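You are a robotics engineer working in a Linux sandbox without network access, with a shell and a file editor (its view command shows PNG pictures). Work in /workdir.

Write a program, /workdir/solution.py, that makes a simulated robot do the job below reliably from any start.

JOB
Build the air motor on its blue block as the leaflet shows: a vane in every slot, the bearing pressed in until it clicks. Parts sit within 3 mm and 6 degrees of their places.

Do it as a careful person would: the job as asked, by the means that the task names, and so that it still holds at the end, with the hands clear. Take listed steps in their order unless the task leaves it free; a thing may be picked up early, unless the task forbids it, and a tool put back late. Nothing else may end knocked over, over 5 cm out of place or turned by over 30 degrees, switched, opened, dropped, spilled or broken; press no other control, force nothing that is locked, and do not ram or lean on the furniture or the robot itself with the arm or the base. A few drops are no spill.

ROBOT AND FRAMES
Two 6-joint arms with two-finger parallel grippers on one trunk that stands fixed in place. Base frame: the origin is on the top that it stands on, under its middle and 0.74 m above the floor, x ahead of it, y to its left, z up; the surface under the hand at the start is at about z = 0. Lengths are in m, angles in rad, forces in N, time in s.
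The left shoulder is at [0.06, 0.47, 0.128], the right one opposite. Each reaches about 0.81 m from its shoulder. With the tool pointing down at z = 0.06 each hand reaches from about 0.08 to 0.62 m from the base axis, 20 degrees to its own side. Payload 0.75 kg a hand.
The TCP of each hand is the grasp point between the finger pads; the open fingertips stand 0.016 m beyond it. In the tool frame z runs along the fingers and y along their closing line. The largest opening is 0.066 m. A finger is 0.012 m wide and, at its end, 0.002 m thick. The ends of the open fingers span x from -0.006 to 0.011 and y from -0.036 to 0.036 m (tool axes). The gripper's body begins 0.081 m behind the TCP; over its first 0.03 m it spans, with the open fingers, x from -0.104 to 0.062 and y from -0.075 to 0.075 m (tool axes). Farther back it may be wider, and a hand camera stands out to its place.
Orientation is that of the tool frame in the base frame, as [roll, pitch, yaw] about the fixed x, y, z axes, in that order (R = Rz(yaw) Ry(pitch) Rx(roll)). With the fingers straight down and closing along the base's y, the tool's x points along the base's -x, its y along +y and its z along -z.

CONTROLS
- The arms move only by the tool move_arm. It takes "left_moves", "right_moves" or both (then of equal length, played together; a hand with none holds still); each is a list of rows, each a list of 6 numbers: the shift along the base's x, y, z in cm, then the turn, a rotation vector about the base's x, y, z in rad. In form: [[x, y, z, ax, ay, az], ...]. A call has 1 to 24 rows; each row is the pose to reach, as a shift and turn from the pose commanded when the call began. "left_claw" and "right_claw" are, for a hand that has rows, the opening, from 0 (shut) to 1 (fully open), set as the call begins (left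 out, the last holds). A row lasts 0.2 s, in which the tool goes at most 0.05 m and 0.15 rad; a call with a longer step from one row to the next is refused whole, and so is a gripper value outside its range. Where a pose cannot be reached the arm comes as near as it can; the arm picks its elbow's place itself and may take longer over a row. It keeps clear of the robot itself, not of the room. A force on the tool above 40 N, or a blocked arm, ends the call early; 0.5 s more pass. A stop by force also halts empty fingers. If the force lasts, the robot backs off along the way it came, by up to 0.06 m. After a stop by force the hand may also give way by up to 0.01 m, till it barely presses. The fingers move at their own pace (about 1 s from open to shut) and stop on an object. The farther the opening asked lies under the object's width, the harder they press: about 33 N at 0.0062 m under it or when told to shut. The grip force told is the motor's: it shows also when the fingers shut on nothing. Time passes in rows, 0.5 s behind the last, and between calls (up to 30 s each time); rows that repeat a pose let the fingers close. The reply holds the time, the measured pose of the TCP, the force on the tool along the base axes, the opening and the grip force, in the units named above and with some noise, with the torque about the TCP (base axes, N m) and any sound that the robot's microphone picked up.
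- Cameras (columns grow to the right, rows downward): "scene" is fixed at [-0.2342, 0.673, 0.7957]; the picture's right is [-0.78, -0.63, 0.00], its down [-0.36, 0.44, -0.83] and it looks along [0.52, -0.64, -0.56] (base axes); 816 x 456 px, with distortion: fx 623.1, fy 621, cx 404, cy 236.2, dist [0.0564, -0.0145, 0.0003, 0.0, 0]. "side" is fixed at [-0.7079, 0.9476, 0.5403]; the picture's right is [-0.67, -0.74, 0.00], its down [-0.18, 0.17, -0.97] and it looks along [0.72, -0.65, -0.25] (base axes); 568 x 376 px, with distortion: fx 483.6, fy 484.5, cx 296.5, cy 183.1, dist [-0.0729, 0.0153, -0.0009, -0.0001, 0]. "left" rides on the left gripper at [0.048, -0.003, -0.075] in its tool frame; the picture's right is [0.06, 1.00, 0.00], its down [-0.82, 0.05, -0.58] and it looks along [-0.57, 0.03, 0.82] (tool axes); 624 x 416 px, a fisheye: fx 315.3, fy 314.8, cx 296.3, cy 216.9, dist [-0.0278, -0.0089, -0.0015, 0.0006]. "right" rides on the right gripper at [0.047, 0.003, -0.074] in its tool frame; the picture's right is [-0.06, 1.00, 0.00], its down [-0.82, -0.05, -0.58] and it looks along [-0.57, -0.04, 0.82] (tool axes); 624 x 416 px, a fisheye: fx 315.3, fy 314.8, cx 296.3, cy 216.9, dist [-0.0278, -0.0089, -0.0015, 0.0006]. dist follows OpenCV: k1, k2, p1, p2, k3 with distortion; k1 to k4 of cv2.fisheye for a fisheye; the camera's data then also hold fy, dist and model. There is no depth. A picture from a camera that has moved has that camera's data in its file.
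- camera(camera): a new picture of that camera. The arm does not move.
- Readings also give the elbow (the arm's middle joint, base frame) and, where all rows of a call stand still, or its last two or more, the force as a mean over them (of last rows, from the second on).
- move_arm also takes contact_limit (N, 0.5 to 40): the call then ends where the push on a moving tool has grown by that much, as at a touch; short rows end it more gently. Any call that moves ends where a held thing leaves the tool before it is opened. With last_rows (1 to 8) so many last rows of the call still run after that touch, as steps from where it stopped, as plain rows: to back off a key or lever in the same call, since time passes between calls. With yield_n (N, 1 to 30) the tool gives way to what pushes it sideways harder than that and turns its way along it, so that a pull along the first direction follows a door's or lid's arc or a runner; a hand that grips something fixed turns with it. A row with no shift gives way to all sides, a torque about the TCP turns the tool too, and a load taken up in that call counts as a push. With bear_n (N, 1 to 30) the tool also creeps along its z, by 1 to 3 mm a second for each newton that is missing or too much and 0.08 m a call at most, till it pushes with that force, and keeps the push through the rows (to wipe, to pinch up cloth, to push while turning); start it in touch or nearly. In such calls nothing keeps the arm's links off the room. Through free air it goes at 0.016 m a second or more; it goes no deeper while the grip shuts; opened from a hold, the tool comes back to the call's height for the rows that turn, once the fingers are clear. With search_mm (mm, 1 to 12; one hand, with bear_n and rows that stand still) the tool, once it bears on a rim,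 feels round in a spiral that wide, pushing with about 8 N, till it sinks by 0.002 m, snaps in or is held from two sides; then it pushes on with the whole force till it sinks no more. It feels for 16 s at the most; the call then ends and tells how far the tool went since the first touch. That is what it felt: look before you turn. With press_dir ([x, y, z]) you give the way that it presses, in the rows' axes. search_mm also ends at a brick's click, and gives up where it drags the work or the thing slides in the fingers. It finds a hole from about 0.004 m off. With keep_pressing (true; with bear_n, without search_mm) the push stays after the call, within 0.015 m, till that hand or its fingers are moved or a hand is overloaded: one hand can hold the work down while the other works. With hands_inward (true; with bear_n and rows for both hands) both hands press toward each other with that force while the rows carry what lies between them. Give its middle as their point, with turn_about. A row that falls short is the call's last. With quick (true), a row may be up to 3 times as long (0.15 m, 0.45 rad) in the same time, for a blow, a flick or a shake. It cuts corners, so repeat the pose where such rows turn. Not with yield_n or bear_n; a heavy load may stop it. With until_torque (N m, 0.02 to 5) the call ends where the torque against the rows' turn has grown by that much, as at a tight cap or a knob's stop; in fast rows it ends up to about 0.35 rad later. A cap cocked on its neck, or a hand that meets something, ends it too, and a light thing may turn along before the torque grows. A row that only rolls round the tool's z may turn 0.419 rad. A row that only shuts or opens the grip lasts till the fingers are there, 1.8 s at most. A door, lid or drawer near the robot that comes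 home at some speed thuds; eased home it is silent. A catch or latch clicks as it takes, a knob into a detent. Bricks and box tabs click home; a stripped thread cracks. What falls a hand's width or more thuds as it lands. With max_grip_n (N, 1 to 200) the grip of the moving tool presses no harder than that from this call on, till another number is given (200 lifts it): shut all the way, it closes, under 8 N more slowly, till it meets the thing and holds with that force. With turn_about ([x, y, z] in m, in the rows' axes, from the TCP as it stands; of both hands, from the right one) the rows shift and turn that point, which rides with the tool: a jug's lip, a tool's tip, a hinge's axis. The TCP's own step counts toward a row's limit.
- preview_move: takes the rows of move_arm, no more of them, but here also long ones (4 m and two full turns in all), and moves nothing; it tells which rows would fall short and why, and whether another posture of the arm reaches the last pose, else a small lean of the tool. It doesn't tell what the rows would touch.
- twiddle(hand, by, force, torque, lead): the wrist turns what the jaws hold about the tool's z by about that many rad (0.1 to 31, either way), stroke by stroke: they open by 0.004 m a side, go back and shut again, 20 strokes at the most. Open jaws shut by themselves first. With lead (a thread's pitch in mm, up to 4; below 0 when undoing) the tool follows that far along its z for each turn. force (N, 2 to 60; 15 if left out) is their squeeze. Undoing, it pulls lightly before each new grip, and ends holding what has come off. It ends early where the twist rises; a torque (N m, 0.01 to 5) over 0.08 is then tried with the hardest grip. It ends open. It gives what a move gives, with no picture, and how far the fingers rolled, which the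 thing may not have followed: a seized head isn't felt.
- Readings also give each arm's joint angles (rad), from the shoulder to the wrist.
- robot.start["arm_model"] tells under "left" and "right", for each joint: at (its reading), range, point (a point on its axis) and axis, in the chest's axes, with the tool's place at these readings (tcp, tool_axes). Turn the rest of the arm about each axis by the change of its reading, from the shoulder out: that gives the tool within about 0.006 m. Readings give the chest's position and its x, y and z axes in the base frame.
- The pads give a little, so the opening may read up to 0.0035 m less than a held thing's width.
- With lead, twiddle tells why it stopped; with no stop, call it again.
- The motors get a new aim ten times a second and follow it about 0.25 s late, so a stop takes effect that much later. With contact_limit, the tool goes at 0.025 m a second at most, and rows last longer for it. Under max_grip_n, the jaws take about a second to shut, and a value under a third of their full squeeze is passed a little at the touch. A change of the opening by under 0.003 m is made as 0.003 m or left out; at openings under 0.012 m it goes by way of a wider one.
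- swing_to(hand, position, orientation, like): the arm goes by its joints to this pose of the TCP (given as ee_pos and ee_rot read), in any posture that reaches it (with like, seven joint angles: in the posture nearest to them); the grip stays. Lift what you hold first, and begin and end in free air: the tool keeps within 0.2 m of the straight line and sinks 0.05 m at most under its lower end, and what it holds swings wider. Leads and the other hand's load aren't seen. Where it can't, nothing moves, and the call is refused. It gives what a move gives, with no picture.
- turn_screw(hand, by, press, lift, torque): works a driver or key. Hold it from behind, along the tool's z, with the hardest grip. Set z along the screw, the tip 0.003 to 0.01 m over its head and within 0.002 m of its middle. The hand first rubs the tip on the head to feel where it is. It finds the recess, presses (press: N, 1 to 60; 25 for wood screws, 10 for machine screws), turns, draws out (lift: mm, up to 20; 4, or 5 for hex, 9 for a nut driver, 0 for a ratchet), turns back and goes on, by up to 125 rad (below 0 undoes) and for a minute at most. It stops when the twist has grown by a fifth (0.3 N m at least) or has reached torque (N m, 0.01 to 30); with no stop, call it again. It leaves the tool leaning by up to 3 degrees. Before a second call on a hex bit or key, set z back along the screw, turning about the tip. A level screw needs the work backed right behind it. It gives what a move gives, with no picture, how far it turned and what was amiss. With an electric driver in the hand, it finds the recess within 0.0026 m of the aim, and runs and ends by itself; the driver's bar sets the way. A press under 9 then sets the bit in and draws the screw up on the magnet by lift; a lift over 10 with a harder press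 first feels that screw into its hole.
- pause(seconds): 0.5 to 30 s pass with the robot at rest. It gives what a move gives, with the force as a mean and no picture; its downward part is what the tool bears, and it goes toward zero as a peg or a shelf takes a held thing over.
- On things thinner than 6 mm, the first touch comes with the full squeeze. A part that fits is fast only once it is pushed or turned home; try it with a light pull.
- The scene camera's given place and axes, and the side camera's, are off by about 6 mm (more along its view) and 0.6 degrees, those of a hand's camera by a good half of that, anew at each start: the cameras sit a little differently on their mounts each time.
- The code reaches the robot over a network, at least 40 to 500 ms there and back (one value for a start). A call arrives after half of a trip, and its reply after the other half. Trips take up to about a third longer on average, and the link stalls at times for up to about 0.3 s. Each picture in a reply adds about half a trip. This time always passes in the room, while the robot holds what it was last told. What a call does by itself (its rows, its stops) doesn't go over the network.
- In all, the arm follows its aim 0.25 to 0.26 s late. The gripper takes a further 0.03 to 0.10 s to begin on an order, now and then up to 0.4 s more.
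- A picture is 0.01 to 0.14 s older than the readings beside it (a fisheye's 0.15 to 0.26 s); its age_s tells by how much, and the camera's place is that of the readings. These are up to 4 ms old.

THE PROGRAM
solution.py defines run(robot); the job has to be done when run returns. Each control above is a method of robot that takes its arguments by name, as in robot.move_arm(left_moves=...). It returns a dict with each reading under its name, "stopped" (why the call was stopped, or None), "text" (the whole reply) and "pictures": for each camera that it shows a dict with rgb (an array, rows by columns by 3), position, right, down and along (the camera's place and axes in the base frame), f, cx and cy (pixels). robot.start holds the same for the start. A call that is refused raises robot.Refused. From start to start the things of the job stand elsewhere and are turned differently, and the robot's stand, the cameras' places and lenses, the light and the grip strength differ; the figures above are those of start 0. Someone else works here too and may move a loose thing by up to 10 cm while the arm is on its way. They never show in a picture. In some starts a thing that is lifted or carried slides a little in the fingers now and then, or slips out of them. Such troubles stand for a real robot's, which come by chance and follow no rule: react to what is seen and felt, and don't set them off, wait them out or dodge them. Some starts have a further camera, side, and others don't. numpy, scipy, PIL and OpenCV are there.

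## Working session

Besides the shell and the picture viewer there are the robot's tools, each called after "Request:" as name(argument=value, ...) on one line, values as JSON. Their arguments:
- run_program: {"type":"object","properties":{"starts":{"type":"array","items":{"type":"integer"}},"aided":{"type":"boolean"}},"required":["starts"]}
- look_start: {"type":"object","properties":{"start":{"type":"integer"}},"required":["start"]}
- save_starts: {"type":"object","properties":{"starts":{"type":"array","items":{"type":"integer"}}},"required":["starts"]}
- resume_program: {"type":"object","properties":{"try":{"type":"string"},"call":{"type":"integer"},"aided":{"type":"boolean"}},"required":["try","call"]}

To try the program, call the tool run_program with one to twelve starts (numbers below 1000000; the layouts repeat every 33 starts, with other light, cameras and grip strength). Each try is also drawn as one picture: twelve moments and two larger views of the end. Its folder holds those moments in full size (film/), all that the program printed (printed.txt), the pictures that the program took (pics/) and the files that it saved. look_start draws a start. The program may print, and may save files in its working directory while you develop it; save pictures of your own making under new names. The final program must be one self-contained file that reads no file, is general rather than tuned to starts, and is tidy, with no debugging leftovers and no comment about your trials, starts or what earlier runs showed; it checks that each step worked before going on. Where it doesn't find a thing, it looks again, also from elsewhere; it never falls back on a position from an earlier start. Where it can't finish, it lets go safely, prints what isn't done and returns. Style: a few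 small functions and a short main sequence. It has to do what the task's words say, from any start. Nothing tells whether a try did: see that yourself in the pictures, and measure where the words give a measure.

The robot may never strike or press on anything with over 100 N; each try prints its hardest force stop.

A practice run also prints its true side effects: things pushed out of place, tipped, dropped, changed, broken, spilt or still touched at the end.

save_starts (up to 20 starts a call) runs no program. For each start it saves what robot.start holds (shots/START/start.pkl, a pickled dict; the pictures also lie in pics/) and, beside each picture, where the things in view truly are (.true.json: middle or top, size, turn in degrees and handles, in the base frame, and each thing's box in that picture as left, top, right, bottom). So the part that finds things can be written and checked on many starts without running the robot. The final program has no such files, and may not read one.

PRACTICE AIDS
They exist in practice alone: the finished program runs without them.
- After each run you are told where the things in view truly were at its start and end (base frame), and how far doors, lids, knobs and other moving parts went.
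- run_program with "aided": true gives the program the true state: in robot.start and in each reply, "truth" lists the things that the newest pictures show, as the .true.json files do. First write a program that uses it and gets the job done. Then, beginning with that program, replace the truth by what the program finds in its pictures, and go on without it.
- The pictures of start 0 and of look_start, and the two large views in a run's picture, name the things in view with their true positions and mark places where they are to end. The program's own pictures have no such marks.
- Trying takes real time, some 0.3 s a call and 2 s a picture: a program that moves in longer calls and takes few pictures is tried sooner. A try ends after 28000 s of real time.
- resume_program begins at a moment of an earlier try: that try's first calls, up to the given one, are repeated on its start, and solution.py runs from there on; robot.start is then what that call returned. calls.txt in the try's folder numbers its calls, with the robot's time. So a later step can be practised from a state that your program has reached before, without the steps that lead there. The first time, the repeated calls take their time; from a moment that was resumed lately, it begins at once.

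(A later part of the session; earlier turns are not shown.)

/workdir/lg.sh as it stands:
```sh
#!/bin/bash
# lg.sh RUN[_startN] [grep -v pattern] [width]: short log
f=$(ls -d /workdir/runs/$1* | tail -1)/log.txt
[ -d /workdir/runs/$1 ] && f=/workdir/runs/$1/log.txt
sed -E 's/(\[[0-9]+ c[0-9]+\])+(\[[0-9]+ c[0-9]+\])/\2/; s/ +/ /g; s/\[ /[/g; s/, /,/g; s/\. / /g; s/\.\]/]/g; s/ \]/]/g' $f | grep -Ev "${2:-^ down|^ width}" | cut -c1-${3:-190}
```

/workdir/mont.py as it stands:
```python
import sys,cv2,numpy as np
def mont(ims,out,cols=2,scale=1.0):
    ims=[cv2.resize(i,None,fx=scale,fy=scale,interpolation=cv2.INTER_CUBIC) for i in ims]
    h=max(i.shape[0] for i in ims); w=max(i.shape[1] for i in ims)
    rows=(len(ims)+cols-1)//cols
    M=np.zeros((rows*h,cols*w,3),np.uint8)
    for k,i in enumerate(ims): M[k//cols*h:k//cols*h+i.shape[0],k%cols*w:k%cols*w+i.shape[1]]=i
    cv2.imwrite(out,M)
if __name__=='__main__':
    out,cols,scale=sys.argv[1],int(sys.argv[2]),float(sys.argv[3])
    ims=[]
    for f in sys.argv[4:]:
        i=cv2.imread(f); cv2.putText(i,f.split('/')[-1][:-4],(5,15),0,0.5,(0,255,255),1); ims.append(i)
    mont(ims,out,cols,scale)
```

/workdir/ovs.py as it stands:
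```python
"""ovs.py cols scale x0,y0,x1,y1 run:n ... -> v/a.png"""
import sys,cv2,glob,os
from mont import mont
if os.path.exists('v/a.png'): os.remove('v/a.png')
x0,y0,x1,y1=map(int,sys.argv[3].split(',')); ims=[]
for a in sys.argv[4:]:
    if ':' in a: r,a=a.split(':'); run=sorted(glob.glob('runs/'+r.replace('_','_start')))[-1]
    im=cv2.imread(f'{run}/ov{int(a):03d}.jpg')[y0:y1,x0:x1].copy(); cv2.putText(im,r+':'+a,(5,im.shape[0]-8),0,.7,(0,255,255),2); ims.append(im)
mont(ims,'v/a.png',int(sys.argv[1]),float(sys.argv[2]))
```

Request:
run_program(starts=[137,149,157,159,162,144,141,164,151,148], aided=true)

```text
start 137: the program ran to its end; ended at 1258 s after 615 calls; force stops 0; side effects: none; picture: runs/064_start137/film.png
truly, at the start (base frame, m): motor bench block middle [0.303, 0.003, 0.017], turned 131.0 degrees; motor cylinder middle [0.11, -0.109, 0.023], turned 115.0 degrees; dowel pin middle [0.262, 0.154, 0.039], turned -120.0 degrees; motor rotor middle [0.156, -0.025, 0.042], turned -142.0 degrees; rotor vane middle [0.205, -0.273, 0.028], turned 28.0 degrees; rotor vane middle [0.222, -0.305, 0.028], turned 28.0 degrees; rotor vane middle [0.239, -0.337, 0.028], turned 28.0 degrees; rotor vane middle [0.255, -0.369, 0.028], turned 28.0 degrees; rotor vane middle [0.272, -0.401, 0.028], turned 28.0 degrees; rotor vane middle [0.289, -0.433, 0.028], turned 28.0 degrees; front end plate middle [0.205, -0.139, 0.006], turned -142.0 degrees; ball bearing middle [0.302, -0.19, 0.004], turned 67.0 degrees; vane holder middle [0.247, -0.353, 0.009], turned -62.0 degrees; rotor holder middle [0.281, 0.187, 0.01], turned -120.0 degrees; air motor leaflet middle [0.521, -0.124, 0.133], turned -92.0 degrees
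truly, at the end (base frame, m): motor bench block middle [0.303, 0.003, 0.017], turned 131.0 degrees; motor cylinder middle [0.303, 0.003, 0.053], turned 131.0 degrees; motor rotor middle [0.304, 0.002, 0.061], turned -170.0 degrees; front end plate middle [0.304, 0.002, 0.081], turned 131.0 degrees; ball bearing middle [0.304, 0.002, 0.085], turned 42.0 degrees; fuse stand middle [0.225, 0.79, 0.007], turned 0.0 degrees; vane holder middle [0.25, -0.356, 0.009], turned -62.0 degrees

start 149: the program ran to its end; ended at 1546 s after 739 calls; force stops 0; side effects: none; picture: runs/064_start149/film.png
truly, at the start (base frame, m): motor bench block middle [0.259, 0.039, 0.017], turned -132.0 degrees; motor cylinder middle [0.282, -0.153, 0.023], turned -108.0 degrees; dowel pin middle [0.213, 0.218, 0.039], turned -120.0 degrees; motor rotor middle [0.076, 0.096, 0.042], turned 122.0 degrees; rotor vane middle [0.191, -0.11, 0.028], turned -10.0 degrees; rotor vane middle [0.185, -0.146, 0.028], turned -10.0 degrees; rotor vane middle [0.178, -0.181, 0.028], turned -10.0 degrees; rotor vane middle [0.172, -0.217, 0.028], turned -10.0 degrees; rotor vane middle [0.166, -0.252, 0.028], turned -10.0 degrees; rotor vane middle [0.16, -0.288, 0.028], turned -10.0 degrees; front end plate middle [0.107, 0.008, 0.006], turned 133.0 degrees; ball bearing middle [0.207, -0.352, 0.004], turned -14.0 degrees; air motor leaflet middle [0.463, -0.086, 0.133], turned -89.0 degrees; rotor holder middle [0.232, 0.251, 0.01], turned -120.0 degrees; vane holder middle [0.175, -0.199, 0.009], turned -100.0 degrees
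truly, at the end (base frame, m): motor bench block middle [0.259, 0.039, 0.017], turned -132.0 degrees; motor cylinder middle [0.259, 0.039, 0.053], turned -131.0 degrees; dowel pin middle [0.277, 0.023, 0.048], turned 134.0 degrees; motor rotor middle [0.259, 0.039, 0.061], turned 169.0 degrees; rotor vane middle [0.272, 0.036, 0.052], turned -11.0 degrees; rotor vane middle [0.254, 0.052, 0.052], turned 108.0 degrees; rotor vane middle [0.27, 0.051, 0.052], turned 50.0 degrees; rotor vane middle [0.245, 0.042, 0.052], turned -12.0 degrees; rotor vane middle [0.263, 0.026, 0.052], turned 108.0 degrees; rotor vane middle [0.249, 0.028, 0.052], turned -131.0 degrees; front end plate middle [0.259, 0.039, 0.081], turned -130.0 degrees; ball bearing middle [0.259, 0.039, 0.085], turned 157.0 degrees; rotor holder middle [0.23, 0.249, 0.01], turned -120.0 degrees

start 157: the program ran to its end; ended at 1452 s after 703 calls; force stops 0; side effects: none; picture: runs/064_start157/film.png
truly, at the start (base frame, m): motor bench block middle [0.293, 0.02, 0.017], turned -144.0 degrees; motor cylinder middle [0.287, -0.219, 0.023], turned -133.0 degrees; dowel pin middle [0.279, 0.205, 0.039], turned -85.0 degrees; motor rotor middle [0.142, 0.16, 0.042], turned -133.0 degrees; rotor vane middle [0.082, -0.125, 0.028], turned 19.0 degrees; rotor vane middle [0.094, -0.16, 0.028], turned 19.0 degrees; rotor vane middle [0.105, -0.194, 0.028], turned 19.0 degrees; rotor vane middle [0.117, -0.228, 0.028], turned 19.0 degrees; rotor vane middle [0.128, -0.262, 0.028], turned 19.0 degrees; rotor vane middle [0.14, -0.296, 0.028], turned 19.0 degrees; front end plate middle [0.194, -0.421, 0.006], turned -159.0 degrees; ball bearing middle [0.36, -0.408,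 0.004], turned -137.0 degrees; air motor leaflet middle [0.544, -0.032, 0.133], turned -93.0 degrees; rotor holder middle [0.276, 0.243, 0.01], turned -85.0 degrees; vane holder middle [0.111, -0.211, 0.009], turned -71.0 degrees
truly, at the end (base frame, m): motor bench block middle [0.293, 0.02, 0.017], turned -144.0 degrees; motor cylinder middle [0.293, 0.019, 0.053], turned -145.0 degrees; dowel pin middle [0.308, -0.001, 0.048], turned -143.0 degrees; motor rotor middle [0.293, 0.019, 0.061], turned -145.0 degrees; rotor vane middle [0.282, 0.011, 0.052], turned 34.0 degrees; rotor vane middle [0.294, 0.005, 0.052], turned 95.0 degrees; rotor vane middle [0.292, 0.035, 0.052], turned 95.0 degrees; rotor vane middle [0.278, 0.026, 0.052], turned -25.0 degrees; rotor vane middle [0.306, 0.029, 0.052], turned 35.0 degrees; rotor vane middle [0.306, 0.014, 0.052], turned -24.0 degrees; front end plate middle [0.294, 0.019, 0.081], turned -146.0 degrees; ball bearing middle [0.294, 0.019, 0.085], turned -46.0 degrees; fuse stand middle [0.225, 0.84, 0.007], turned 0.0 degrees; rotor holder middle [0.276, 0.243, 0.01], turned -86.0 degrees

start 159: the program ran to its end; ended at 1622 s after 793 calls; force stops 0; side effects: none; picture: runs/064_start159/film.png
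truly, at the start (base frame, m): motor bench block middle [0.337, 0.061, 0.017], turned -123.0 degrees; motor cylinder middle [0.195, 0.019, 0.023], turned 22.0 degrees; dowel pin middle [0.233, 0.223, 0.039], turned -115.0 degrees; motor rotor middle [0.106, 0.168, 0.042], turned -157.0 degrees; rotor vane middle [0.138, -0.223, 0.028], turned 26.0 degrees; rotor vane middle [0.153, -0.255, 0.028], turned 26.0 degrees; rotor vane middle [0.169, -0.287, 0.028], turned 26.0 degrees; rotor vane middle [0.185, -0.319, 0.028], turned 26.0 degrees; rotor vane middle [0.201, -0.352, 0.028], turned 26.0 degrees; rotor vane middle [0.217, -0.384, 0.028], turned 26.0 degrees; front end plate middle [0.256, -0.112, 0.006], turned -163.0 degrees; ball bearing middle [0.119, -0.02, 0.004], turned 161.0 degrees; air motor leaflet middle [0.575, 0.03, 0.133], turned -90.0 degrees; vane holder middle [0.177, -0.303, 0.009], turned -64.0 degrees; rotor holder middle [0.248, 0.258, 0.01], turned -115.0 degrees
truly, at the end (base frame, m): motor bench block middle [0.337, 0.06, 0.017], turned -123.0 degrees; motor cylinder middle [0.337, 0.06, 0.053], turned -124.0 degrees; motor rotor middle [0.337, 0.06, 0.061], turned 0.0 degrees; front end plate middle [0.337, 0.06, 0.081], turned -122.0 degrees; ball bearing middle [0.337, 0.06, 0.085], turned -110.0 degrees; vane holder middle [0.179, -0.306, 0.009], turned -64.0 degrees; fuse stand middle [0.225, 0.84, 0.007], turned 0.0 degrees; rotor holder middle [0.247, 0.257, 0.01], turned -115.0 degrees

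start 162: the program ran to its end; ended at 1349 s after 638 calls; force stops 0; side effects: none; picture: runs/064_start162/film.png
truly, at the start (base frame, m): motor bench block middle [0.18, 0.068, 0.017], turned -102.0 degrees; motor cylinder middle [0.321, -0.006, 0.023], turned -8.0 degrees; dowel pin middle [0.206, 0.246, 0.039], turned -82.0 degrees; motor rotor middle [0.382, 0.1, 0.042], turned -61.0 degrees; rotor vane middle [0.218, -0.163, 0.028], turned -34.0 degrees; rotor vane middle [0.198, -0.193, 0.028], turned -34.0 degrees; rotor vane middle [0.178, -0.223, 0.028], turned -34.0 degrees; rotor vane middle [0.158, -0.253, 0.028], turned -34.0 degrees; rotor vane middle [0.138, -0.283, 0.028], turned -34.0 degrees; rotor vane middle [0.118, -0.313, 0.028], turned -34.0 degrees; front end plate middle [0.341, -0.267, 0.006], turned -62.0 degrees; ball bearing middle [0.394, 0.026, 0.004], turned -35.0 degrees; vane holder middle [0.168, -0.238, 0.009], turned -124.0 degrees; air motor leaflet middle [0.592, 0.051, 0.133], turned -89.0 degrees; rotor holder middle [0.2, 0.284, 0.01], turned -82.0 degrees
truly, at the end (base frame, m): motor bench block middle [0.18, 0.068, 0.017], turned -102.0 degrees; motor cylinder middle [0.18, 0.068, 0.053], turned -100.0 degrees; dowel pin middle [0.204, 0.063, 0.048], turned 168.0 degrees; motor rotor middle [0.18, 0.068, 0.061], turned -42.0 degrees; rotor vane middle [0.168, 0.078, 0.052], turned -42.0 degrees; rotor vane middle [0.193, 0.072, 0.052], turned -163.0 degrees; rotor vane middle [0.183, 0.082, 0.052], turned -103.0 degrees; rotor vane middle [0.191, 0.058, 0.052], turned -45.0 degrees; rotor vane middle [0.165, 0.063, 0.052], turned 16.0 degrees; rotor vane middle [0.176, 0.054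, 0.052], turned 77.0 degrees; front end plate middle [0.179, 0.068, 0.081], turned -99.0 degrees; ball bearing middle [0.179, 0.068, 0.085], turned -15.0 degrees; rotor holder middle [0.201, 0.283, 0.01], turned -82.0 degrees

start 144: the program ran to its end; ended at 1357 s after 621 calls; force stops 0; side effects: none; picture: runs/064_start144/film.png
truly, at the start (base frame, m): motor bench block middle [0.198, -0.223, 0.017], turned 94.0 degrees; motor cylinder middle [0.223, -0.102, 0.023], turned 129.0 degrees; dowel pin middle [0.366, -0.014, 0.039], turned -69.0 degrees; motor rotor middle [0.365, 0.161, 0.042], turned -170.0 degrees; rotor vane middle [0.272, -0.355, 0.028], turned -15.0 degrees; rotor vane middle [0.263, -0.389, 0.028], turned -15.0 degrees; rotor vane middle [0.253, -0.424, 0.028], turned -15.0 degrees; rotor vane middle [0.244, -0.459, 0.028], turned -15.0 degrees; rotor vane middle [0.235, -0.494, 0.028], turned -15.0 degrees; rotor vane middle [0.226, -0.529, 0.028], turned -15.0 degrees; front end plate middle [0.402, -0.209, 0.006], turned 63.0 degrees; ball bearing middle [0.376, -0.406, 0.004], turned -71.0 degrees; rotor holder middle [0.353, 0.021, 0.01], turned -69.0 degrees; vane holder middle [0.249, -0.442, 0.009], turned -105.0 degrees; air motor leaflet middle [0.606, -0.307, 0.133], turned -93.0 degrees
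truly, at the end (base frame, m): motor bench block middle [0.198, -0.223, 0.017], turned 94.0 degrees; motor cylinder middle [0.198, -0.223, 0.053], turned 93.0 degrees; motor rotor middle [0.198, -0.223, 0.061], turned 154.0 degrees; front end plate middle [0.198, -0.223, 0.081], turned 94.0 degrees; ball bearing middle [0.198, -0.223, 0.085], turned -8.0 degrees; vane holder middle [0.251, -0.449, 0.009], turned -104.0 degrees; fuse stand middle [0.275, 0.69, 0.007], turned 0.0 degrees

start 141: the program ran to its end; ended at 1770 s after 719 calls; force stops 0; side effects: none; picture: runs/064_start141/film.png
truly, at the start (base frame, m): motor bench block middle [0.354, -0.122, 0.017], turned 73.0 degrees; motor cylinder middle [0.115, 0.097, 0.023], turned -130.0 degrees; dowel pin middle [0.313, 0.188, 0.039], turned -102.0 degrees; motor rotor middle [0.135, 0.231, 0.042], turned -101.0 degrees; rotor vane middle [0.358, -0.266, 0.028], turned 12.0 degrees; rotor vane middle [0.366, -0.301, 0.028], turned 12.0 degrees; rotor vane middle [0.373, -0.336, 0.028], turned 12.0 degrees; rotor vane middle [0.381, -0.371, 0.028], turned 12.0 degrees; rotor vane middle [0.389, -0.407, 0.028], turned 12.0 degrees; rotor vane middle [0.397, -0.442, 0.028], turned 12.0 degrees; front end plate middle [0.106, -0.069, 0.006], turned 140.0 degrees; ball bearing middle [0.275, -0.523, 0.004], turned 156.0 degrees; rotor holder middle [0.321, 0.225, 0.01], turned -102.0 degrees; air motor leaflet middle [0.556, -0.107, 0.133], turned -88.0 degrees; vane holder middle [0.377, -0.354, 0.009], turned -78.0 degrees
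truly, at the end (base frame, m): motor bench block middle [0.354, -0.122, 0.017], turned 73.0 degrees; motor cylinder middle [0.354, -0.123, 0.053], turned 72.0 degrees; motor rotor middle [0.354, -0.123, 0.061], turned -165.0 degrees; rotor vane middle [0.35, -0.137, 0.052], turned 75.0 degrees; rotor vane middle [0.34, -0.126, 0.052], turned 15.0 degrees; rotor vane middle [0.364, -0.133, 0.052], turned 135.0 degrees; rotor vane middle [0.344, -0.112, 0.052], turned -44.0 degrees; rotor vane middle [0.368, -0.119, 0.052], turned -164.0 degrees; rotor vane middle [0.358, -0.109, 0.052], turned -104.0 degrees; front end plate middle [0.354, -0.123, 0.081], turned 74.0 degrees; ball bearing middle [0.354, -0.123, 0.085], turned -131.0 degrees; fuse stand middle [0.275, 0.79, 0.007], turned 0.0 degrees; vane holder middle [0.378, -0.357, 0.009], turned -77.0 degrees

start 164: the program ran to its end; ended at 1242 s after 599 calls; force stops 0; side effects: none; picture: runs/064_start164/film.png
truly, at the start (base frame, m): motor bench block middle [0.373, -0.225, 0.017], turned 8.0 degrees; motor cylinder middle [0.411, -0.1, 0.023], turned 23.0 degrees; dowel pin middle [0.387, 0.162, 0.039], turned -94.0 degrees; motor rotor middle [0.192, 0.019, 0.042], turned -164.0 degrees; rotor vane middle [0.087, -0.19, 0.028], turned 32.0 degrees; rotor vane middle [0.106, -0.221, 0.028], turned 32.0 degrees; rotor vane middle [0.125, -0.251, 0.028], turned 32.0 degrees; rotor vane middle [0.144, -0.282, 0.028], turned 32.0 degrees; rotor vane middle [0.163, -0.313, 0.028], turned 32.0 degrees; rotor vane middle [0.182, -0.343, 0.028], turned 32.0 degrees; front end plate middle [0.322, 0.051, 0.006], turned -53.0 degrees; ball bearing middle [0.278, -0.122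, 0.004], turned -43.0 degrees; rotor holder middle [0.39, 0.2, 0.01], turned -94.0 degrees; fuse stand middle [0.275, 0.79, 0.007], turned 0.0 degrees; vane holder middle [0.134, -0.267, 0.009], turned -58.0 degrees
truly, at the end (base frame, m): motor bench block middle [0.373, -0.225, 0.017], turned 8.0 degrees; motor cylinder middle [0.373, -0.225, 0.053], turned 7.0 degrees; dowel pin middle [0.37, -0.2, 0.049], turned 157.0 degrees; motor rotor middle [0.373, -0.225, 0.061], turned -171.0 degrees; rotor vane middle [0.367, -0.239, 0.052], turned 68.0 degrees; front end plate middle [0.373, -0.224, 0.081], turned 7.0 degrees; ball bearing middle [0.373, -0.224, 0.085], turned -92.0 degrees; fuse stand middle [0.275, 0.79, 0.007], turned 0.0 degrees; vane holder middle [0.137, -0.268, 0.009], turned -58.0 degrees

start 151: the program ran to its end; ended at 1468 s after 704 calls; force stops 0; side effects: none; picture: runs/064_start151/film.png
truly, at the start (base frame, m): motor bench block middle [0.42, 0.122, 0.017], turned -180.0 degrees; motor cylinder middle [0.327, -0.195, 0.023], turned -167.0 degrees; dowel pin middle [0.152, 0.224, 0.039], turned -93.0 degrees; motor rotor middle [0.281, 0.13, 0.042], turned 101.0 degrees; rotor vane middle [0.132, -0.044, 0.028], turned 24.0 degrees; rotor vane middle [0.146, -0.077, 0.028], turned 24.0 degrees; rotor vane middle [0.161, -0.11, 0.028], turned 24.0 degrees; rotor vane middle [0.175, -0.142, 0.028], turned 24.0 degrees; rotor vane middle [0.19, -0.175, 0.028], turned 24.0 degrees; rotor vane middle [0.204, -0.208, 0.028], turned 24.0 degrees; front end plate middle [0.128, 0.062, 0.006], turned -95.0 degrees; ball bearing middle [0.46, -0.265, 0.004], turned -54.0 degrees; vane holder middle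 [0.168, -0.126, 0.009], turned -66.0 degrees; rotor holder middle [0.154, 0.262, 0.01], turned -93.0 degrees; air motor leaflet middle [0.599, 0.006, 0.133], turned -90.0 degrees
truly, at the end (base frame, m): motor bench block middle [0.42, 0.122, 0.017], turned -180.0 degrees; motor cylinder middle [0.419, 0.121, 0.053], turned -179.0 degrees; dowel pin middle [0.42, 0.097, 0.049], turned 31.0 degrees; motor rotor middle [0.42, 0.122, 0.061], turned -59.0 degrees; rotor vane middle [0.427, 0.109, 0.052], turned -57.0 degrees; rotor vane middle [0.436, 0.122, 0.052], turned 3.0 degrees; rotor vane middle [0.429, 0.137, 0.052], turned -116.0 degrees; rotor vane middle [0.411, 0.136, 0.052], turned -56.0 degrees; rotor vane middle [0.404, 0.121, 0.052], turned 3.0 degrees; rotor vane middle [0.412, 0.108, 0.052], turned 61.0 degrees; front end plate middle [0.42, 0.121, 0.081], turned 180.0 degrees; ball bearing middle [0.42, 0.121, 0.085], turned 64.0 degrees; rotor holder middle [0.154, 0.261, 0.01], turned -93.0 degrees

start 148: the program ran to its end; ended at 1820 s after 775 calls; force stops 0; side effects: none; picture: runs/064_start148/film.png
truly, at the start (base frame, m): motor bench block middle [0.247, 0.091, 0.017], turned -88.0 degrees; motor cylinder middle [0.448, 0.089, 0.023], turned -174.0 degrees; dowel pin middle [0.276, 0.226, 0.039], turned -77.0 degrees; motor rotor middle [0.364, 0.058, 0.042], turned -120.0 degrees; rotor vane middle [0.091, -0.107, 0.028], turned 27.0 degrees; rotor vane middle [0.107, -0.139, 0.028], turned 27.0 degrees; rotor vane middle [0.124, -0.171, 0.028], turned 27.0 degrees; rotor vane middle [0.14, -0.203, 0.028], turned 27.0 degrees; rotor vane middle [0.157, -0.235, 0.028], turned 27.0 degrees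; rotor vane middle [0.173, -0.266, 0.028], turned 27.0 degrees; front end plate middle [0.297, -0.117, 0.006], turned 157.0 degrees; ball bearing middle [0.128, -0.036, 0.004], turned 1.0 degrees; rotor holder middle [0.267, 0.263, 0.01], turned -77.0 degrees; air motor leaflet middle [0.619, -0.047, 0.133], turned -88.0 degrees; vane holder middle [0.132, -0.187, 0.009], turned -63.0 degrees
truly, at the end (base frame, m): motor bench block middle [0.247, 0.091, 0.017], turned -88.0 degrees; motor cylinder middle [0.248, 0.091, 0.053], turned 137.0 degrees; dowel pin middle [0.27, 0.092, 0.048], turned -177.0 degrees; motor rotor middle [0.247, 0.092, 0.061], turned -173.0 degrees; rotor vane middle [0.233, 0.09, 0.052], turned 10.0 degrees; rotor vane middle [0.238, 0.104, 0.052], turned -49.0 degrees; rotor vane middle [0.266, 0.095, 0.052], turned 15.0 degrees; rotor vane middle [0.241, 0.078, 0.052], turned 70.0 degrees; rotor vane middle [0.363, -0.269, 0.022], turned 56.0 degrees; rotor vane middle [0.174, -0.27, 0.028], turned 27.0 degrees; front end plate middle [0.297, -0.117, 0.006], turned 157.0 degrees; ball bearing middle [0.128, -0.036, 0.004], turned 1.0 degrees; rotor holder middle [0.267, 0.262, 0.01], turned -77.0 degrees
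```

```bash
cd /workdir; cat sm.sh; ./sm.sh 064 | cut -c1-250
```

```text
#!/bin/bash
# sm.sh RUN: one-screen summary of each start
cd /workdir; for d in runs/$1*; do echo -n "== ${d#runs/}: "; ./lg.sh ${d#runs/} 'xxxx' ${2:-220} | grep -E 'STEP|TROUBLE|AGAIN|MOVED|STOPPED|SOUND|END|ENOUGH|Error| wide|Stopped' | sed -E 's/STEP ([a-z]+_)?([a-z]{3}).*/\2/; s/^STOPPED.*held thing.*/SLIP/; s/^STOPPED.*/STOPPED/; s/.* wide.*/w/; s/Stopped.*/Stopped/; s/TROUBLE [a-z_]+ (the )?/!/; s/SOUND heard: //; s/ cam .* cpu [0-9]+//' | tr -d "'" | tr '\n' ';' ; echo; done
== 064_start137: ove;bea;par;pin;cyl;pin;w;rot;rot;van;van;van;[141 c365] AGAIN;[145 c372] AGAIN;[150 c381] AGAIN;van;van;van;van;pla;bea;bea;snap;END 615 2454 [cyl [0 0 53] 0/0,rot [-1 0 61] 58/0,pla [-1 0 81] 0/0,bea [-1 0 85] -89/0,[(52,12.8,0),(5
== 064_start141: ove;bea;par;pin;cyl;pin;rot;rot;van;van;van;[144 c393] AGAIN;[148 c400] AGAIN; AGAIN; AGAIN; AGAIN;van;van; AGAIN; AGAIN; AGAIN;van;[225 c579] AGAIN;van;pla;bea;bea;snap;END 719 3166 [cyl [-1 0 53] 0/0,pin [0 25 48] -123/0,rot [-1 0 
== 064_start144: ove;bea;par;pin;w;cyl;pin;rot;rot;van;van;van;van;van;van;van;pla;MOVED front end plate [0.402,-0.209,0.006] 63.0 -> [0.421,-0.282,0.006] 61.0 0;w;!front plate cannot be seen;bea;bea;snap;END 621 2407 [cyl [0 0 53] 0/0,pin [0 25 49] 
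== 064_start148: ove;bea;par;pin;cyl;pin;rot; AGAIN;[96 c263] AGAIN;rot;van;[117 c311] AGAIN;[122 c320] AGAIN;[127 c329] AGAIN;van;[146 c372] AGAIN;van;van;van;w;!rotor cannot be seen; AGAIN;w; AGAIN;w; AGAIN;w;w;!rotor cannot be seen; AGAIN; AGAIN;w
== 064_start149: ove;bea;par;pin;cyl;pin;rot;rot;van;van;[123 c344] AGAIN;[127 c351] AGAIN;van;van;van;van; AGAIN; AGAIN; AGAIN; AGAIN; AGAIN;!hand does not settle;van;pla;bea;bea;snap;END 739 3029 [cyl [0 0 53] 0/0,pin [0 24 48] -94/1,rot [0 0 61] -
== 064_start151: ove;bea;par;pin;cyl;pin;rot;rot;van;van;van;van;van;van;van;pla;bea;MOVED ball bearing [0.46,-0.265,0.004] -54.0 -> [0.388,-0.285,0.004] -51.0 0;w;!bearing cannot be seen;bea;snap;END 704 2548 [cyl [1 1 53] 0/0,pin [0 25 49] -149/0,r
== 064_start157: ove;bea;!block cannot be measured;par;pin;cyl; AGAIN;pin;rot;rot;van;van;van;van;van;van;van;pla;bea;bea;snap;END 703 2539 [cyl [1 1 53] 0/0,pin [0 26 48] 0/1,rot [1 1 61] 0/0,pla [0 1 81] -2/0,bea [0 1 85] 98/0,[(52,14.2,0),(52,14.3
== 064_start159: ove;bea;par;pin;cyl; AGAIN;w;[63 c185] AGAIN; AGAIN; AGAIN; AGAIN; AGAIN;pin;rot;rot;van;w;van;van;w;van;van;van;w;[243 c638] AGAIN;van;pla;w;bea;w;bea;snap;END 793 3057 [cyl [0 0 53] 0/0,pin [-1 25 48] -62/1,rot [0 0 61] 122/0,pla [
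== 064_start162: ove;bea;par;pin;cyl;pin;rot;SLIP;!rotor has slipped from the fingers;rot;van;van;[137 c371] AGAIN;van;van;van;van;w;van;pla;bea;bea;snap;END 638 2409 [cyl [0 0 53] 2/0,pin [0 25 48] -90/1,rot [0 0 61] 59/0,pla [0 -1 81] 2/0,bea [0 -1
== 064_start164: ove;bea;par;pin;cyl;pin;rot;rot;van;van;van;van;van;van;van;pla;bea;bea;snap;END 599 2267 [cyl [0 0 53] 0/0,pin [1 25 49] 149/1,rot [0 0 61] -179/0,pla [0 1 81] 0/0,bea [0 1 85] -100/0,[(52,13.9,0),(52,14.1,0),(52,14.2,0),(52,15.0,0)
```

```bash
cd /workdir && ./lg.sh 064_start148 'spot|calibrate|seek|push|CHECK|^ truth' 210 | sed -n '/STEP set_pin/,/STEP set_rotor/p' | head -70
```

```text
STEP set_pin
 guesses pin stand [0.6,0.95]
plan pin left 1.57 lean 0.15 [-0.8 0.02 2.22 -0.08 0.8 0.33] [-0.98 0.38 1.6 -0.18 1.24 1.94]
[21 c98] settle pin [-0.6 0 12.2 14.2 -0.5] [(42,42),(45,41)]
[22 c100] settle pin [-1.4 0.1 -0.9 7 -2.4] [(43,43),(45,41)]
[23 c102] settle pin [-0.1 -0 0.4 2.9 -3.4] [(43,43),(45,41)]
[24 c105] round [-0.41 -0.27 -1.26 10.43 5.67] [(32,32),(45,44)]
 width 0.0028 32.7
[25 c108] guesses pin [np.float64(0.83),np.float64(0.74),np.float64(0.26),np.float64(0.06),np.float64(0.74),np.float64(0.74),np.float64(0.33),np.float64(-0.08)]
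 held 42 42 [-0.32 -0.11 -0.09 6.06 0.11] true [-2 2 0] tilt 1
[26 c111] guesses pin [np.float64(0.82),np.float64(0.74),np.float64(0.74),np.float64(-0.13),np.float64(0.74),np.float64(0.74),np.float64(-0.16),np.float64(-0.11)]
 peek pin 41 40 [-0.07 0.02 -0.35 0.58 -0.22] true [-0 0 -0] tilt 1 
[27 c113] settle pin [0 -0.8 7.3 4.3 4.2] [(102,94),(41,41)]
[28 c115] settle pin [0.3 0.5 1 4.5 -2.6] [(95,85),(41,40)]
[29 c117] lower pin 12.4 [0.6 -0.2 0.1 1.9 -2.5] -0.8 [(87,72),(30,28)] true [-0 2 -1] tilt 0
[42 c143] eased [-0.17 0.06 -1.17] [0.93 -3.68 0.09] [0.2,0.5,6.1] ['pin [0 25 48] -89/0']
[43 c145] eased [-0.16 0.03 -1.17] [-1.48 -0.86 -8.53] [0.5,-3.2,4.8] ['pin [0 25 48] -89/0']
[45 c151] placed pin [-0.11 -0.12 -0.39 3.72 -0.01] [(136,129),(43,41)] ['pin [0 25 48] -89/0',[]]
STEP set_cylinder
 guesses cylinder [0.6,0.76,0.77]
 relay cylinder [1.98 1.94] 1.83 [array([0.11,0.07]),array([0.4 ,0.35])]
plan cylinder left 2.53 lean 0.3 [-0.84 0.58 1.38 0.21 0.99 2.37] [-1.18 0.49 1.43 0.15 1.51 0.6]
[47 c158] settle cylinder [1.3 -1.3 11.7 35 4.7] [(122,107)]
[48 c160] settle cylinder [0.7 0.2 -0 1.4 -2.2] [(126,100)]
[49 c163] round [0.26 0.43 -0.08 3.97 -3] [(117,80)]
 width 0.0571 32.5
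[51 c166] guesses cylinder [np.float64(0.83),np.float64(0.76),np.float64(0.76),np.float64(0.56),np.float64(0.76),np.float64(0.76),np.float64(0.05),np.float64(0.28)]
 held 102 83 [0.09 0.3 -0.02 11 6.03] true [0 4 1] tilt 1
[53 c169] guesses cylinder [np.float64(0.54),np.float64(0.44),np.float64(0.42),np.float64(0.19),np.float64(0.42),np.float64(0.42),np.float64(0.05),np.float64(0.22)]
 peek cylinder 113 49 [0.04 -0.07 -0.67 6.74 2324.49] true [-0 1 -1] tilt 1 (43,39,array([-0.35,25.04,82.9]))
[54 c172] guesses cylinder [np.float64(0.81),np.float64(0.45),np.float64(0.42),np.float64(0.08),np.float64(0.44),np.float64(0.41),np.float64(0.01),np.float64(0.21)]
 settle cylinder [-2.8 -0.9 11.5 45.2 62.6] [(50,50),(113,48)]
[55 c174] guesses cylinder [np.float64(0.81),np.float64(0.42),np.float64(0.43),np.float64(0.04),np.float64(0.42),np.float64(0.41),np.float64(0.07),np.float64(0.21)]
 settle cylinder [0.7 -0.2 -0.6 15.1 43.1] [(48,47),(113,48)]
[56 c176] guesses cylinder [np.float64(0.8),np.float64(0.44),np.float64(0.4),np.float64(0.05),np.float64(0.43),np.float64(0.41),np.float64(0.02),np.float64(0.2)]
 settle cylinder [-0.5 -0.7 0.3 15.1 42.9] [(49,49),(113,47)]
[57 c178] guesses cylinder [np.float64(0.8),np.float64(0.43),np.float64(0.4),np.float64(0.15),np.float64(0.43),np.float64(0.41),np.float64(-0.0),np.float64(0.23)]
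 settle cylinder [-0.1 -0.1 0.1 13.9 44] [(48,48),(113,48)]
[58 c180] guesses cylinder [np.float64(0.81),np.float64(0.45),np.float64(0.41),np.float64(0.12),np.float64(0.43),np.float64(0.41),np.float64(0.06),np.float64(0.22)]
 settle cylinder [0.6 -0.6 -0.3 12.4 42.6] [(48,48),(113,47)]
[59 c182] guesses cylinder [np.float64(0.81),np.float64(0.41),np.float64(0.42),np.float64(0.09),np.float64(0.42),np.float64(0.4),np.float64(0.06),np.float64(0.19)]
 settle cylinder [-0.3 0.3 0.5 12.1 44.1] [(48,48),(113,48)]
[60 c184] guesses cylinder [np.float64(0.8),np.float64(0.43),np.float64(0.42),np.float64(0.11),np.float64(0.43),np.float64(0.41),np.float64(0.04),np.float64(0.21)]
 settle cylinder [-0.1 -0.3 0.1 18.4 43.1] [(48,48),(113,49)]
[61 c186] guesses cylinder [np.float64(0.8),np.float64(0.45),np.float64(0.41),np.float64(0.06),np.float64(0.42),np.float64(0.41),np.float64(0.04),np.float64(0.2)]
 settle cylinder [-0.2 -0.3 0.3 13.7 41.4] [(48,48),(113,48)]
[62 c188] lower cylinder 49.9 [1.3 0.6 2 14.9 40.9] 3.0 [(49,48),(113,48)] true [-1 1 -1] tilt 1
[63 c190] lower cylinder 44.9 [-0.4 0.3 -1.2 10.4 38.8] 0.2 [(51,51),(113,51)] true [-0 1 -1] tilt 1
[64 c192] lower cylinder 40.9 [-1 0.1 -0.9 10.7 36.8] -0.9 [(53,53),(113,50)] true [-1 1 -1] tilt 1
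[65 c194] lower cylinder 35.9 [0.3 -0 0.3 7.5 24.5] 0.7 [(55,55),(113,48)] true [-0 1 -1] tilt 0
[66 c196] lower cylinder 27.9 [0.2 0.3 -0.4 4.6 22.4] -1.1 [(59,59),(113,53)] true [-1 1 -1] tilt 0
[67 c198] lower cylinder 22.0 [0.9 0.2 1.5 7.3 21] 0.2 [(64,64),(113,47)] true [-1 1 -1] tilt 0
[68 c200] lower cylinder 9.0 [-0.1 0.8 1.5 8.6 18.4] 0.8 [(70,70),(113,49)] true [-0 1 -1] tilt 0
[69 c202] lower cylinder 2.0 [0.2 1 0.3 5 18.3] 1.8 [(68,68),(113,53)] true [-0 1 -1] tilt 0
[70 c204] lower cylinder -3.0 [0.2 0.8 3 9 17.5] 7.3 [(68,68),(85,46)] true [0 1 -1] tilt 0
[72 c210] placed cylinder [0.06 0.8 -0.09 0.17 14.89] [(90,88),(11,8),(101,55)] ['cyl [0 1 53] -136/0','pin [0 23 48] -89/3',[]]
STEP press_pin
 guesses block [0.6,0.96]
plan pin left 2.03 lean 0.0 [-1.05 0.31 1.58 -0.02 1.28 1.81] [-1.05 0.31 1.58 -0.02 1.28 1.81]
[74 c217] settle cylinder [-1.6 0.7 10.9 24.4 0.8] [(62,62),(11,1),(67,33)]
[75 c219] settle cylinder [0.3 -0.8 0.8 1.7 -1.8] [(60,60),(4,0),(62,35)]
[76 c222] round [-0.2 -0.19 -0.23 1.64 -2.7] [(58,58),(0,0),(54,33)]
[80 c230] eased [0.5 -1.66 -0.33] [-0.01 0.31 0.5] [-6.0,11.2,-2.6] ['pin [0 23 48] -89/3']
[81 c232] eased [-0.41 -0.17 -0.73] [-3.59 -1.55 -0.13] [7.4,-13.1,3.7] ['pin [0 23 48] -89/3']
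 pressed pin -0.0007500483369270172 ['cyl [0 1 53] -136/0','pin [0 23 48] -89/3',[]]
STEP set_rotor
```

```bash
cd /workdir && python ovs.py 2 0.5 0,0,1248,832 064_148:51 53 && ./sm.sh 064 400 | sed -E 's/.*(start[0-9]+).*END[^(]*/\1 /' | sed -E 's/\(52,//g; s/,0\)//g'
```

```text
start137 12.8,14.1,14.3,14.3,14.6,17.0]];
start141 13.6,14.1,14.3,14.6,14.9,15.5]];
start144 
start148 14.0,14.3,15.8,19.4,1)]];
start149 13.3,13.6,13.9,14.3,14.9,16.3]];
start151 14.8,16.0,16.0,16.1,16.6,17.5]];
start157 14.2,14.3,15.0,15.0,15.8,16.2]];
start159 14.8,15.0,15.3,17.0,17.0,17.5]];
start162 13.6,14.3,14.6,14.9,15.6,15.8]];
start164 13.9,14.1,14.2,15.0,15.2,17.1]];
```

View /workdir/v/a.png

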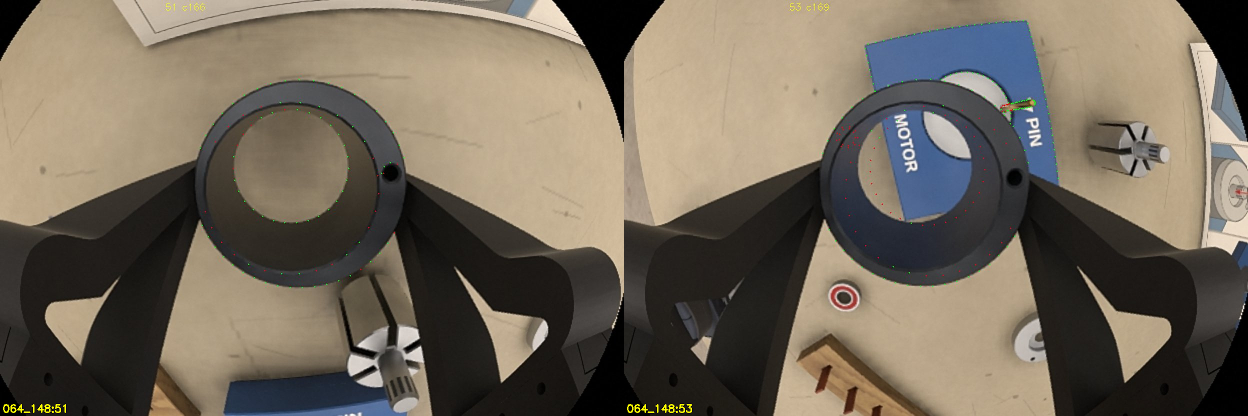

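```bash
cd /workdir && cat t51.py; python t51.py 064 | cut -c1-150
```

```text
import glob,re,sys,numpy as np
rows=[]
for f in sorted(glob.glob('runs/%s*/log.txt'%sys.argv[1])):
    L=open(f).read().split('\n')
    for k,l in enumerate(L):
        m=re.search(r' sunk \[([^\]]*)\] (\S+) (\S+) (\S+) (.*)',l)
        if m:
            v=np.array(m.group(1).split(),float); s=np.cos(float(m.group(2))); slot=int(m.group(4))
            e=[np.array(re.search(r'ends \[([^\]]*)\]',x).group(1).split(),float)[slot] for x in L[k+1:k+4] if ' ends' in x]
            rows.append((abs(int(m.group(3))), int(f.split('start')[1][:3]), 13.7+s*v[0], v[1], v[2], v[3], max(e)))
rows.sort(key=lambda r:(round(r[0]/60-.5),r[-1]))
for r in rows:
    if r[0]>60: print('phi%3d %d r %.1f y %4.1f h %.0f tilt %2.0f -> %.1f'%r)
phi 91 137 r 14.6 y  0.7 h 30 tilt  2 -> 13.7
phi 87 141 r 13.2 y -0.4 h 25 tilt  6 -> 13.7
phi 89 162 r 14.9 y  0.3 h 29 tilt  7 -> 13.7
phi 90 164 r 14.2 y -0.0 h 18 tilt  3 -> 13.7
phi 88 148 r 13.9 y  0.0 h 15 tilt  8 -> 14.1
phi 80 148 r 13.6 y  0.1 h 16 tilt 10 -> 14.1
phi 90 162 r 13.5 y -0.5 h 16 tilt  7 -> 14.1
phi 91 144 r 13.8 y -0.4 h 19 tilt  4 -> 14.5
phi 90 157 r 14.0 y  0.1 h 16 tilt  3 -> 14.5
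phi 91 141 r 13.8 y -0.1 h 24 tilt  6 -> 14.9
phi 92 144 r 14.4 y -0.2 h 21 tilt  2 -> 14.9
phi 89 149 r 15.0 y  0.1 h 18 tilt  3 -> 14.9
phi 89 151 r 13.9 y -0.1 h 15 tilt  3 -> 14.9
phi 90 137 r 13.0 y  0.3 h 13 tilt  7 -> 15.3
phi 90 159 r 14.4 y -0.2 h 16 tilt  1 -> 15.3
phi 90 149 r 15.2 y  0.5 h 30 tilt  2 -> 15.7
phi 90 157 r 15.2 y -0.3 h 30 tilt  8 -> 15.7
phi 90 164 r 13.8 y  0.2 h 21 tilt  1 -> 15.7
phi 91 148 r 13.9 y  0.7 h 29 tilt  1 -> 16.9
phi148 148 r 13.5 y -0.5 h 17 tilt  1 -> 12.5
phi148 137 r 14.9 y -0.7 h 28 tilt  1 -> 12.9
phi151 144 r 13.8 y -0.5 h 20 tilt  1 -> 13.7
phi151 149 r 14.9 y -0.3 h 30 tilt  7 -> 13.7
phi151 137 r 14.6 y  0.4 h 27 tilt  6 -> 14.1
phi153 141 r 14.2 y -0.8 h 25 tilt  4 -> 14.5
phi145 141 r 13.4 y -0.2 h 21 tilt  7 -> 14.5
phi149 149 r 14.8 y  0.0 h 20 tilt  5 -> 14.5
phi151 162 r 13.9 y  0.4 h 17 tilt  4 -> 14.5
phi150 144 r 13.7 y  0.3 h 24 tilt  3 -> 14.9
phi150 164 r 13.5 y  0.3 h 23 tilt  2 -> 14.9
phi151 164 r 14.4 y  0.4 h 23 tilt  4 -> 14.9
phi150 157 r 15.0 y  0.3 h 28 tilt  5 -> 15.3
phi151 162 r 14.6 y  0.3 h 16 tilt  2 -> 15.3
phi151 151 r 14.1 y  0.3 h 17 tilt  3 -> 15.7
phi149 157 r 15.2 y -0.6 h 24 tilt  5 -> 16.1
```

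```bash
cd /workdir && for s in 141 149; do echo "== $s"; ./lg.sh 064_start$s 'spot|calibrate|seek|push|CHECK|^ truth|slot costs|ends|width|round' 230 | sed -E 's/np.float64//g; s/\[\([0-9]+,[0-9]+\),.*\),(\([0-9]+,[0-9]+\))\]/\1/; s/\((-?[0-9.]+)\)/\1/g' | sed -n '/STEP set_vane/,/STEP check/p' | grep -B2 -E 'AGAIN|TROUBLE' | grep -v '^--' | cut -c1-130; done
```

```text
== 141
 settle vane [0.2 0.9 8.5 3.6 -11.2] (41,31)
[143 c393] guesses vane [0.4,0.39,0.37,-0.13,0.47,0.35,0.46,0.11]
[144 c393] AGAIN
 settle vane [-1.1 1.1 10 2.5 -4.7] (42,27)
[147 c400] guesses vane [0.35,0.44,0.47,-0.14,0.51,0.31,0.5,0.12]
[148 c400] AGAIN
[153 c409] lower vane 41.0 [0.3 0.4 0.4 3.5 4.3] 0.5 (33,18) true [2 2 -0] tilt 1
[154 c411] lower vane 34.0 [1.5 0.3 -1.3 5.4 7.8] -2.2 (25,3) true [2 3 0] tilt 1
 AGAIN
[159 c422] lower vane 41.0 [0.7 0.5 -0.7 3.9 0.4] -0.6 (31,15) true [2 3 -0] tilt 1
[160 c424] lower vane 34.0 [1.2 0.4 0.3 5.1 3.3] 1.0 (25,4) true [2 2 -0] tilt 0
 AGAIN
[164 c433] lower vane 41.0 [0.3 0 0.5 5.1 0.6] 1.6 (35,21) true [2 2 -0] tilt 1
[165 c435] lower vane 34.0 [0.4 -0.5 -0.9 3.4 1.7] 1.5 (27,6) true [2 3 0] tilt 0
 AGAIN
[195 c510] lower vane 41.0 [0.2 -0.2 0.2 3.7 2.2] 0.5 (33,17) true [2 4 -1] tilt 1
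[196 c512] lower vane 34.0 [0.7 0.2 -1.1 4.1 2.8] -0.5 (25,7) true [1 3 -1] tilt 1
 AGAIN
 settle vane [0.9 0.3 -1.3 6.7 -2.6] (41,22)
[200 c521] guesses vane [0.66,0.46,-0.04,-0.11,0.5,0.34,0.48,0.23]
 AGAIN
[206 c534] lower vane 41.0 [-0.9 0.5 1.9 3 0.8] -0.2 (35,20) true [2 3 -1] tilt 1
[207 c536] lower vane 34.0 [0.3 0.3 -0.2 2.6 2.2] -0.6 (25,7) true [1 4 -1] tilt 1
 AGAIN
 settle vane [1.1 -0.3 8.2 1.6 -3.3] (41,30)
[224 c579] guesses vane [0.6,0.57,-0.08,-0.14,0.63,0.27,0.13,0.2]
[225 c579] AGAIN
== 149
 settle vane [1.6 -0.5 9 6.5 -3.8] (41,29)
[122 c344] guesses vane [0.37,0.64,-0.07,-0.13,0.63,0.34,0.16,0.13]
[123 c344] AGAIN
 settle vane [1.6 0.8 8.7 2.9 -6.5] (41,35)
[126 c351] guesses vane [0.64,0.65,-0.06,-0.13,0.64,0.37,0.17,0.2]
[127 c351] AGAIN
[191 c508] lower vane 41.0 [-1 -0.4 -2.1 7.9 3.6] 8.1 (23,16) true [2 1 -0] tilt 0
[192 c510] lower vane 34.0 [-0.9 -0.1 2.9 3.8 2.3] 11.8 (23,16) true [2 1 -0] tilt 1
 AGAIN
[199 c525] lower vane 41.0 [-0.1 -0.4 -4.4 5.4 1.7] -1.5 (22,16) true [2 2 1] tilt 0
[200 c527] lower vane 34.0 [-0.5 -0.3 2.9 2.2 7.5] 12.6 (23,15) true [2 2 -0] tilt 0
 AGAIN
[207 c542] lower vane 41.0 [-0.8 -0.3 -4.5 8.5 2.2] 8.8 (22,15) true [2 2 0] tilt 0
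[208 c544] lower vane 34.0 [-0.2 -0 1.6 3.6 5.9] 9.8 (21,17) true [2 1 -0] tilt 0
 AGAIN
[216 c561] lower vane 34.0 [-0.4 -0.2 2.9 2.2 4.9] 2.0 (21,15) true [2 1 -0] tilt 1
[217 c563] lower vane 29.0 [-0.3 0.1 7.9 9.4 4] 6.1 (21,16) true [2 1 -0] tilt 1
 AGAIN
[225 c580] lower vane 34.0 [-0.4 0.4 2.8 7.1 7] 4.9 (21,15) true [2 2 -0] tilt 1
[226 c582] lower vane 29.0 [-0.4 0.9 7.7 15.4 6.1] 11.6 (21,17) true [2 1 -0] tilt 1
 AGAIN
[235 c601] guesses vane [0.74,0.53,-0.07,-0.13,0.52,0.39,0.11,0.15]
 settle vane [-0.5 -2.1 -2.1 7.6 0.9] (41,30)
TROUBLE set_vane the hand does not settle
```

```bash
cd /workdir && cat t17.py | head -30; ./lg.sh 064_start149 'spot|calibrate|seek|push|CHECK|^ truth|guesses|width|settle' 150 | awk '/STEP set_vane/{n++} n==6' | sed -n '1,5p;/TROUBLE/,/STEP check/p' | sed -E 's/\[\([0-9]+,[0-9]+\),.*\),(\([0-9]+,[0-9]+\))\]/\1/'; python ovs.py 2 1 330,130,930,560 064_149:192 064_141:154
```

```text
from lib import *
import lib
def state(run, call):
    st = lib._U(open(sorted(glob.glob(f'/workdir/runs/{run}*/tr_{call:03d}.pkl'))[-1], 'rb')).load()[0]
    arm, things = st['arm'], st['things']
    arm.robot = Replay(shot(run, call))
    return arm, things
def top_view(picture, thing, z, half=32, res=0.1):
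    xs = np.arange(-half, half, res) * MM
    P = np.stack(np.meshgrid(xs, -xs, z * MM), -1)[:, :, 0]
    return picture.sample(picture.rgb, picture.pixels(apply(inverse(picture.eye) @ thing.pose, P)))
if __name__ == '__main__':
    ims = []
    for run, call in (('046', 171), ('046', 166), ('045', 174), ('045', 180), ('045', 260), ('046', 308)):
        arm, things = state(run, call)
        picture = track(arm, things)
        cyl = arm.bench.cylinder
        im = np.clip(top_view(picture, cyl, 45) * 2, 0, 255)[..., ::-1].astype(np.uint8).copy()
        for (x, y), r in (((0, 0), 29), ((0, -2.95), 23.5), ((0, 24.7), 2.22)):
            for a in np.arange(0, TURN, 0.5 if r < 5 else 0.1):
                im[int(round((32 - y - r * np.sin(a)) * 10)), int(round((32 + x + r * np.cos(a)) * 10))] = (0, 255, 0)
        ims.append(cv2.resize(im[10:210, 160:480], None, fx=2, fy=2, interpolation=cv2.INTER_NEAREST))
    mont(ims, 'v/a.png', 2, 1)
STEP set_vane
 slot costs [4.04 4.5 4.03 4.6 3.87 3.95 1.99 2.07 2.12 2.2 6 5.92] [10,11]
plan vane right 5.92 lean 0.15 [1.28 0.23 1.88 -0.16 1.02 1.54] [1.21 0.72 0.88 -0.13 1.52 1.42]
[179 c484] round [0.5 0.01 0.71 1.88 0.8] [(98,92),(40,38)]
[181 c487] held 44 36 [9.99 0.36 1.85 274.14 -4.68] true [5 -0 -1] tilt 0
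```

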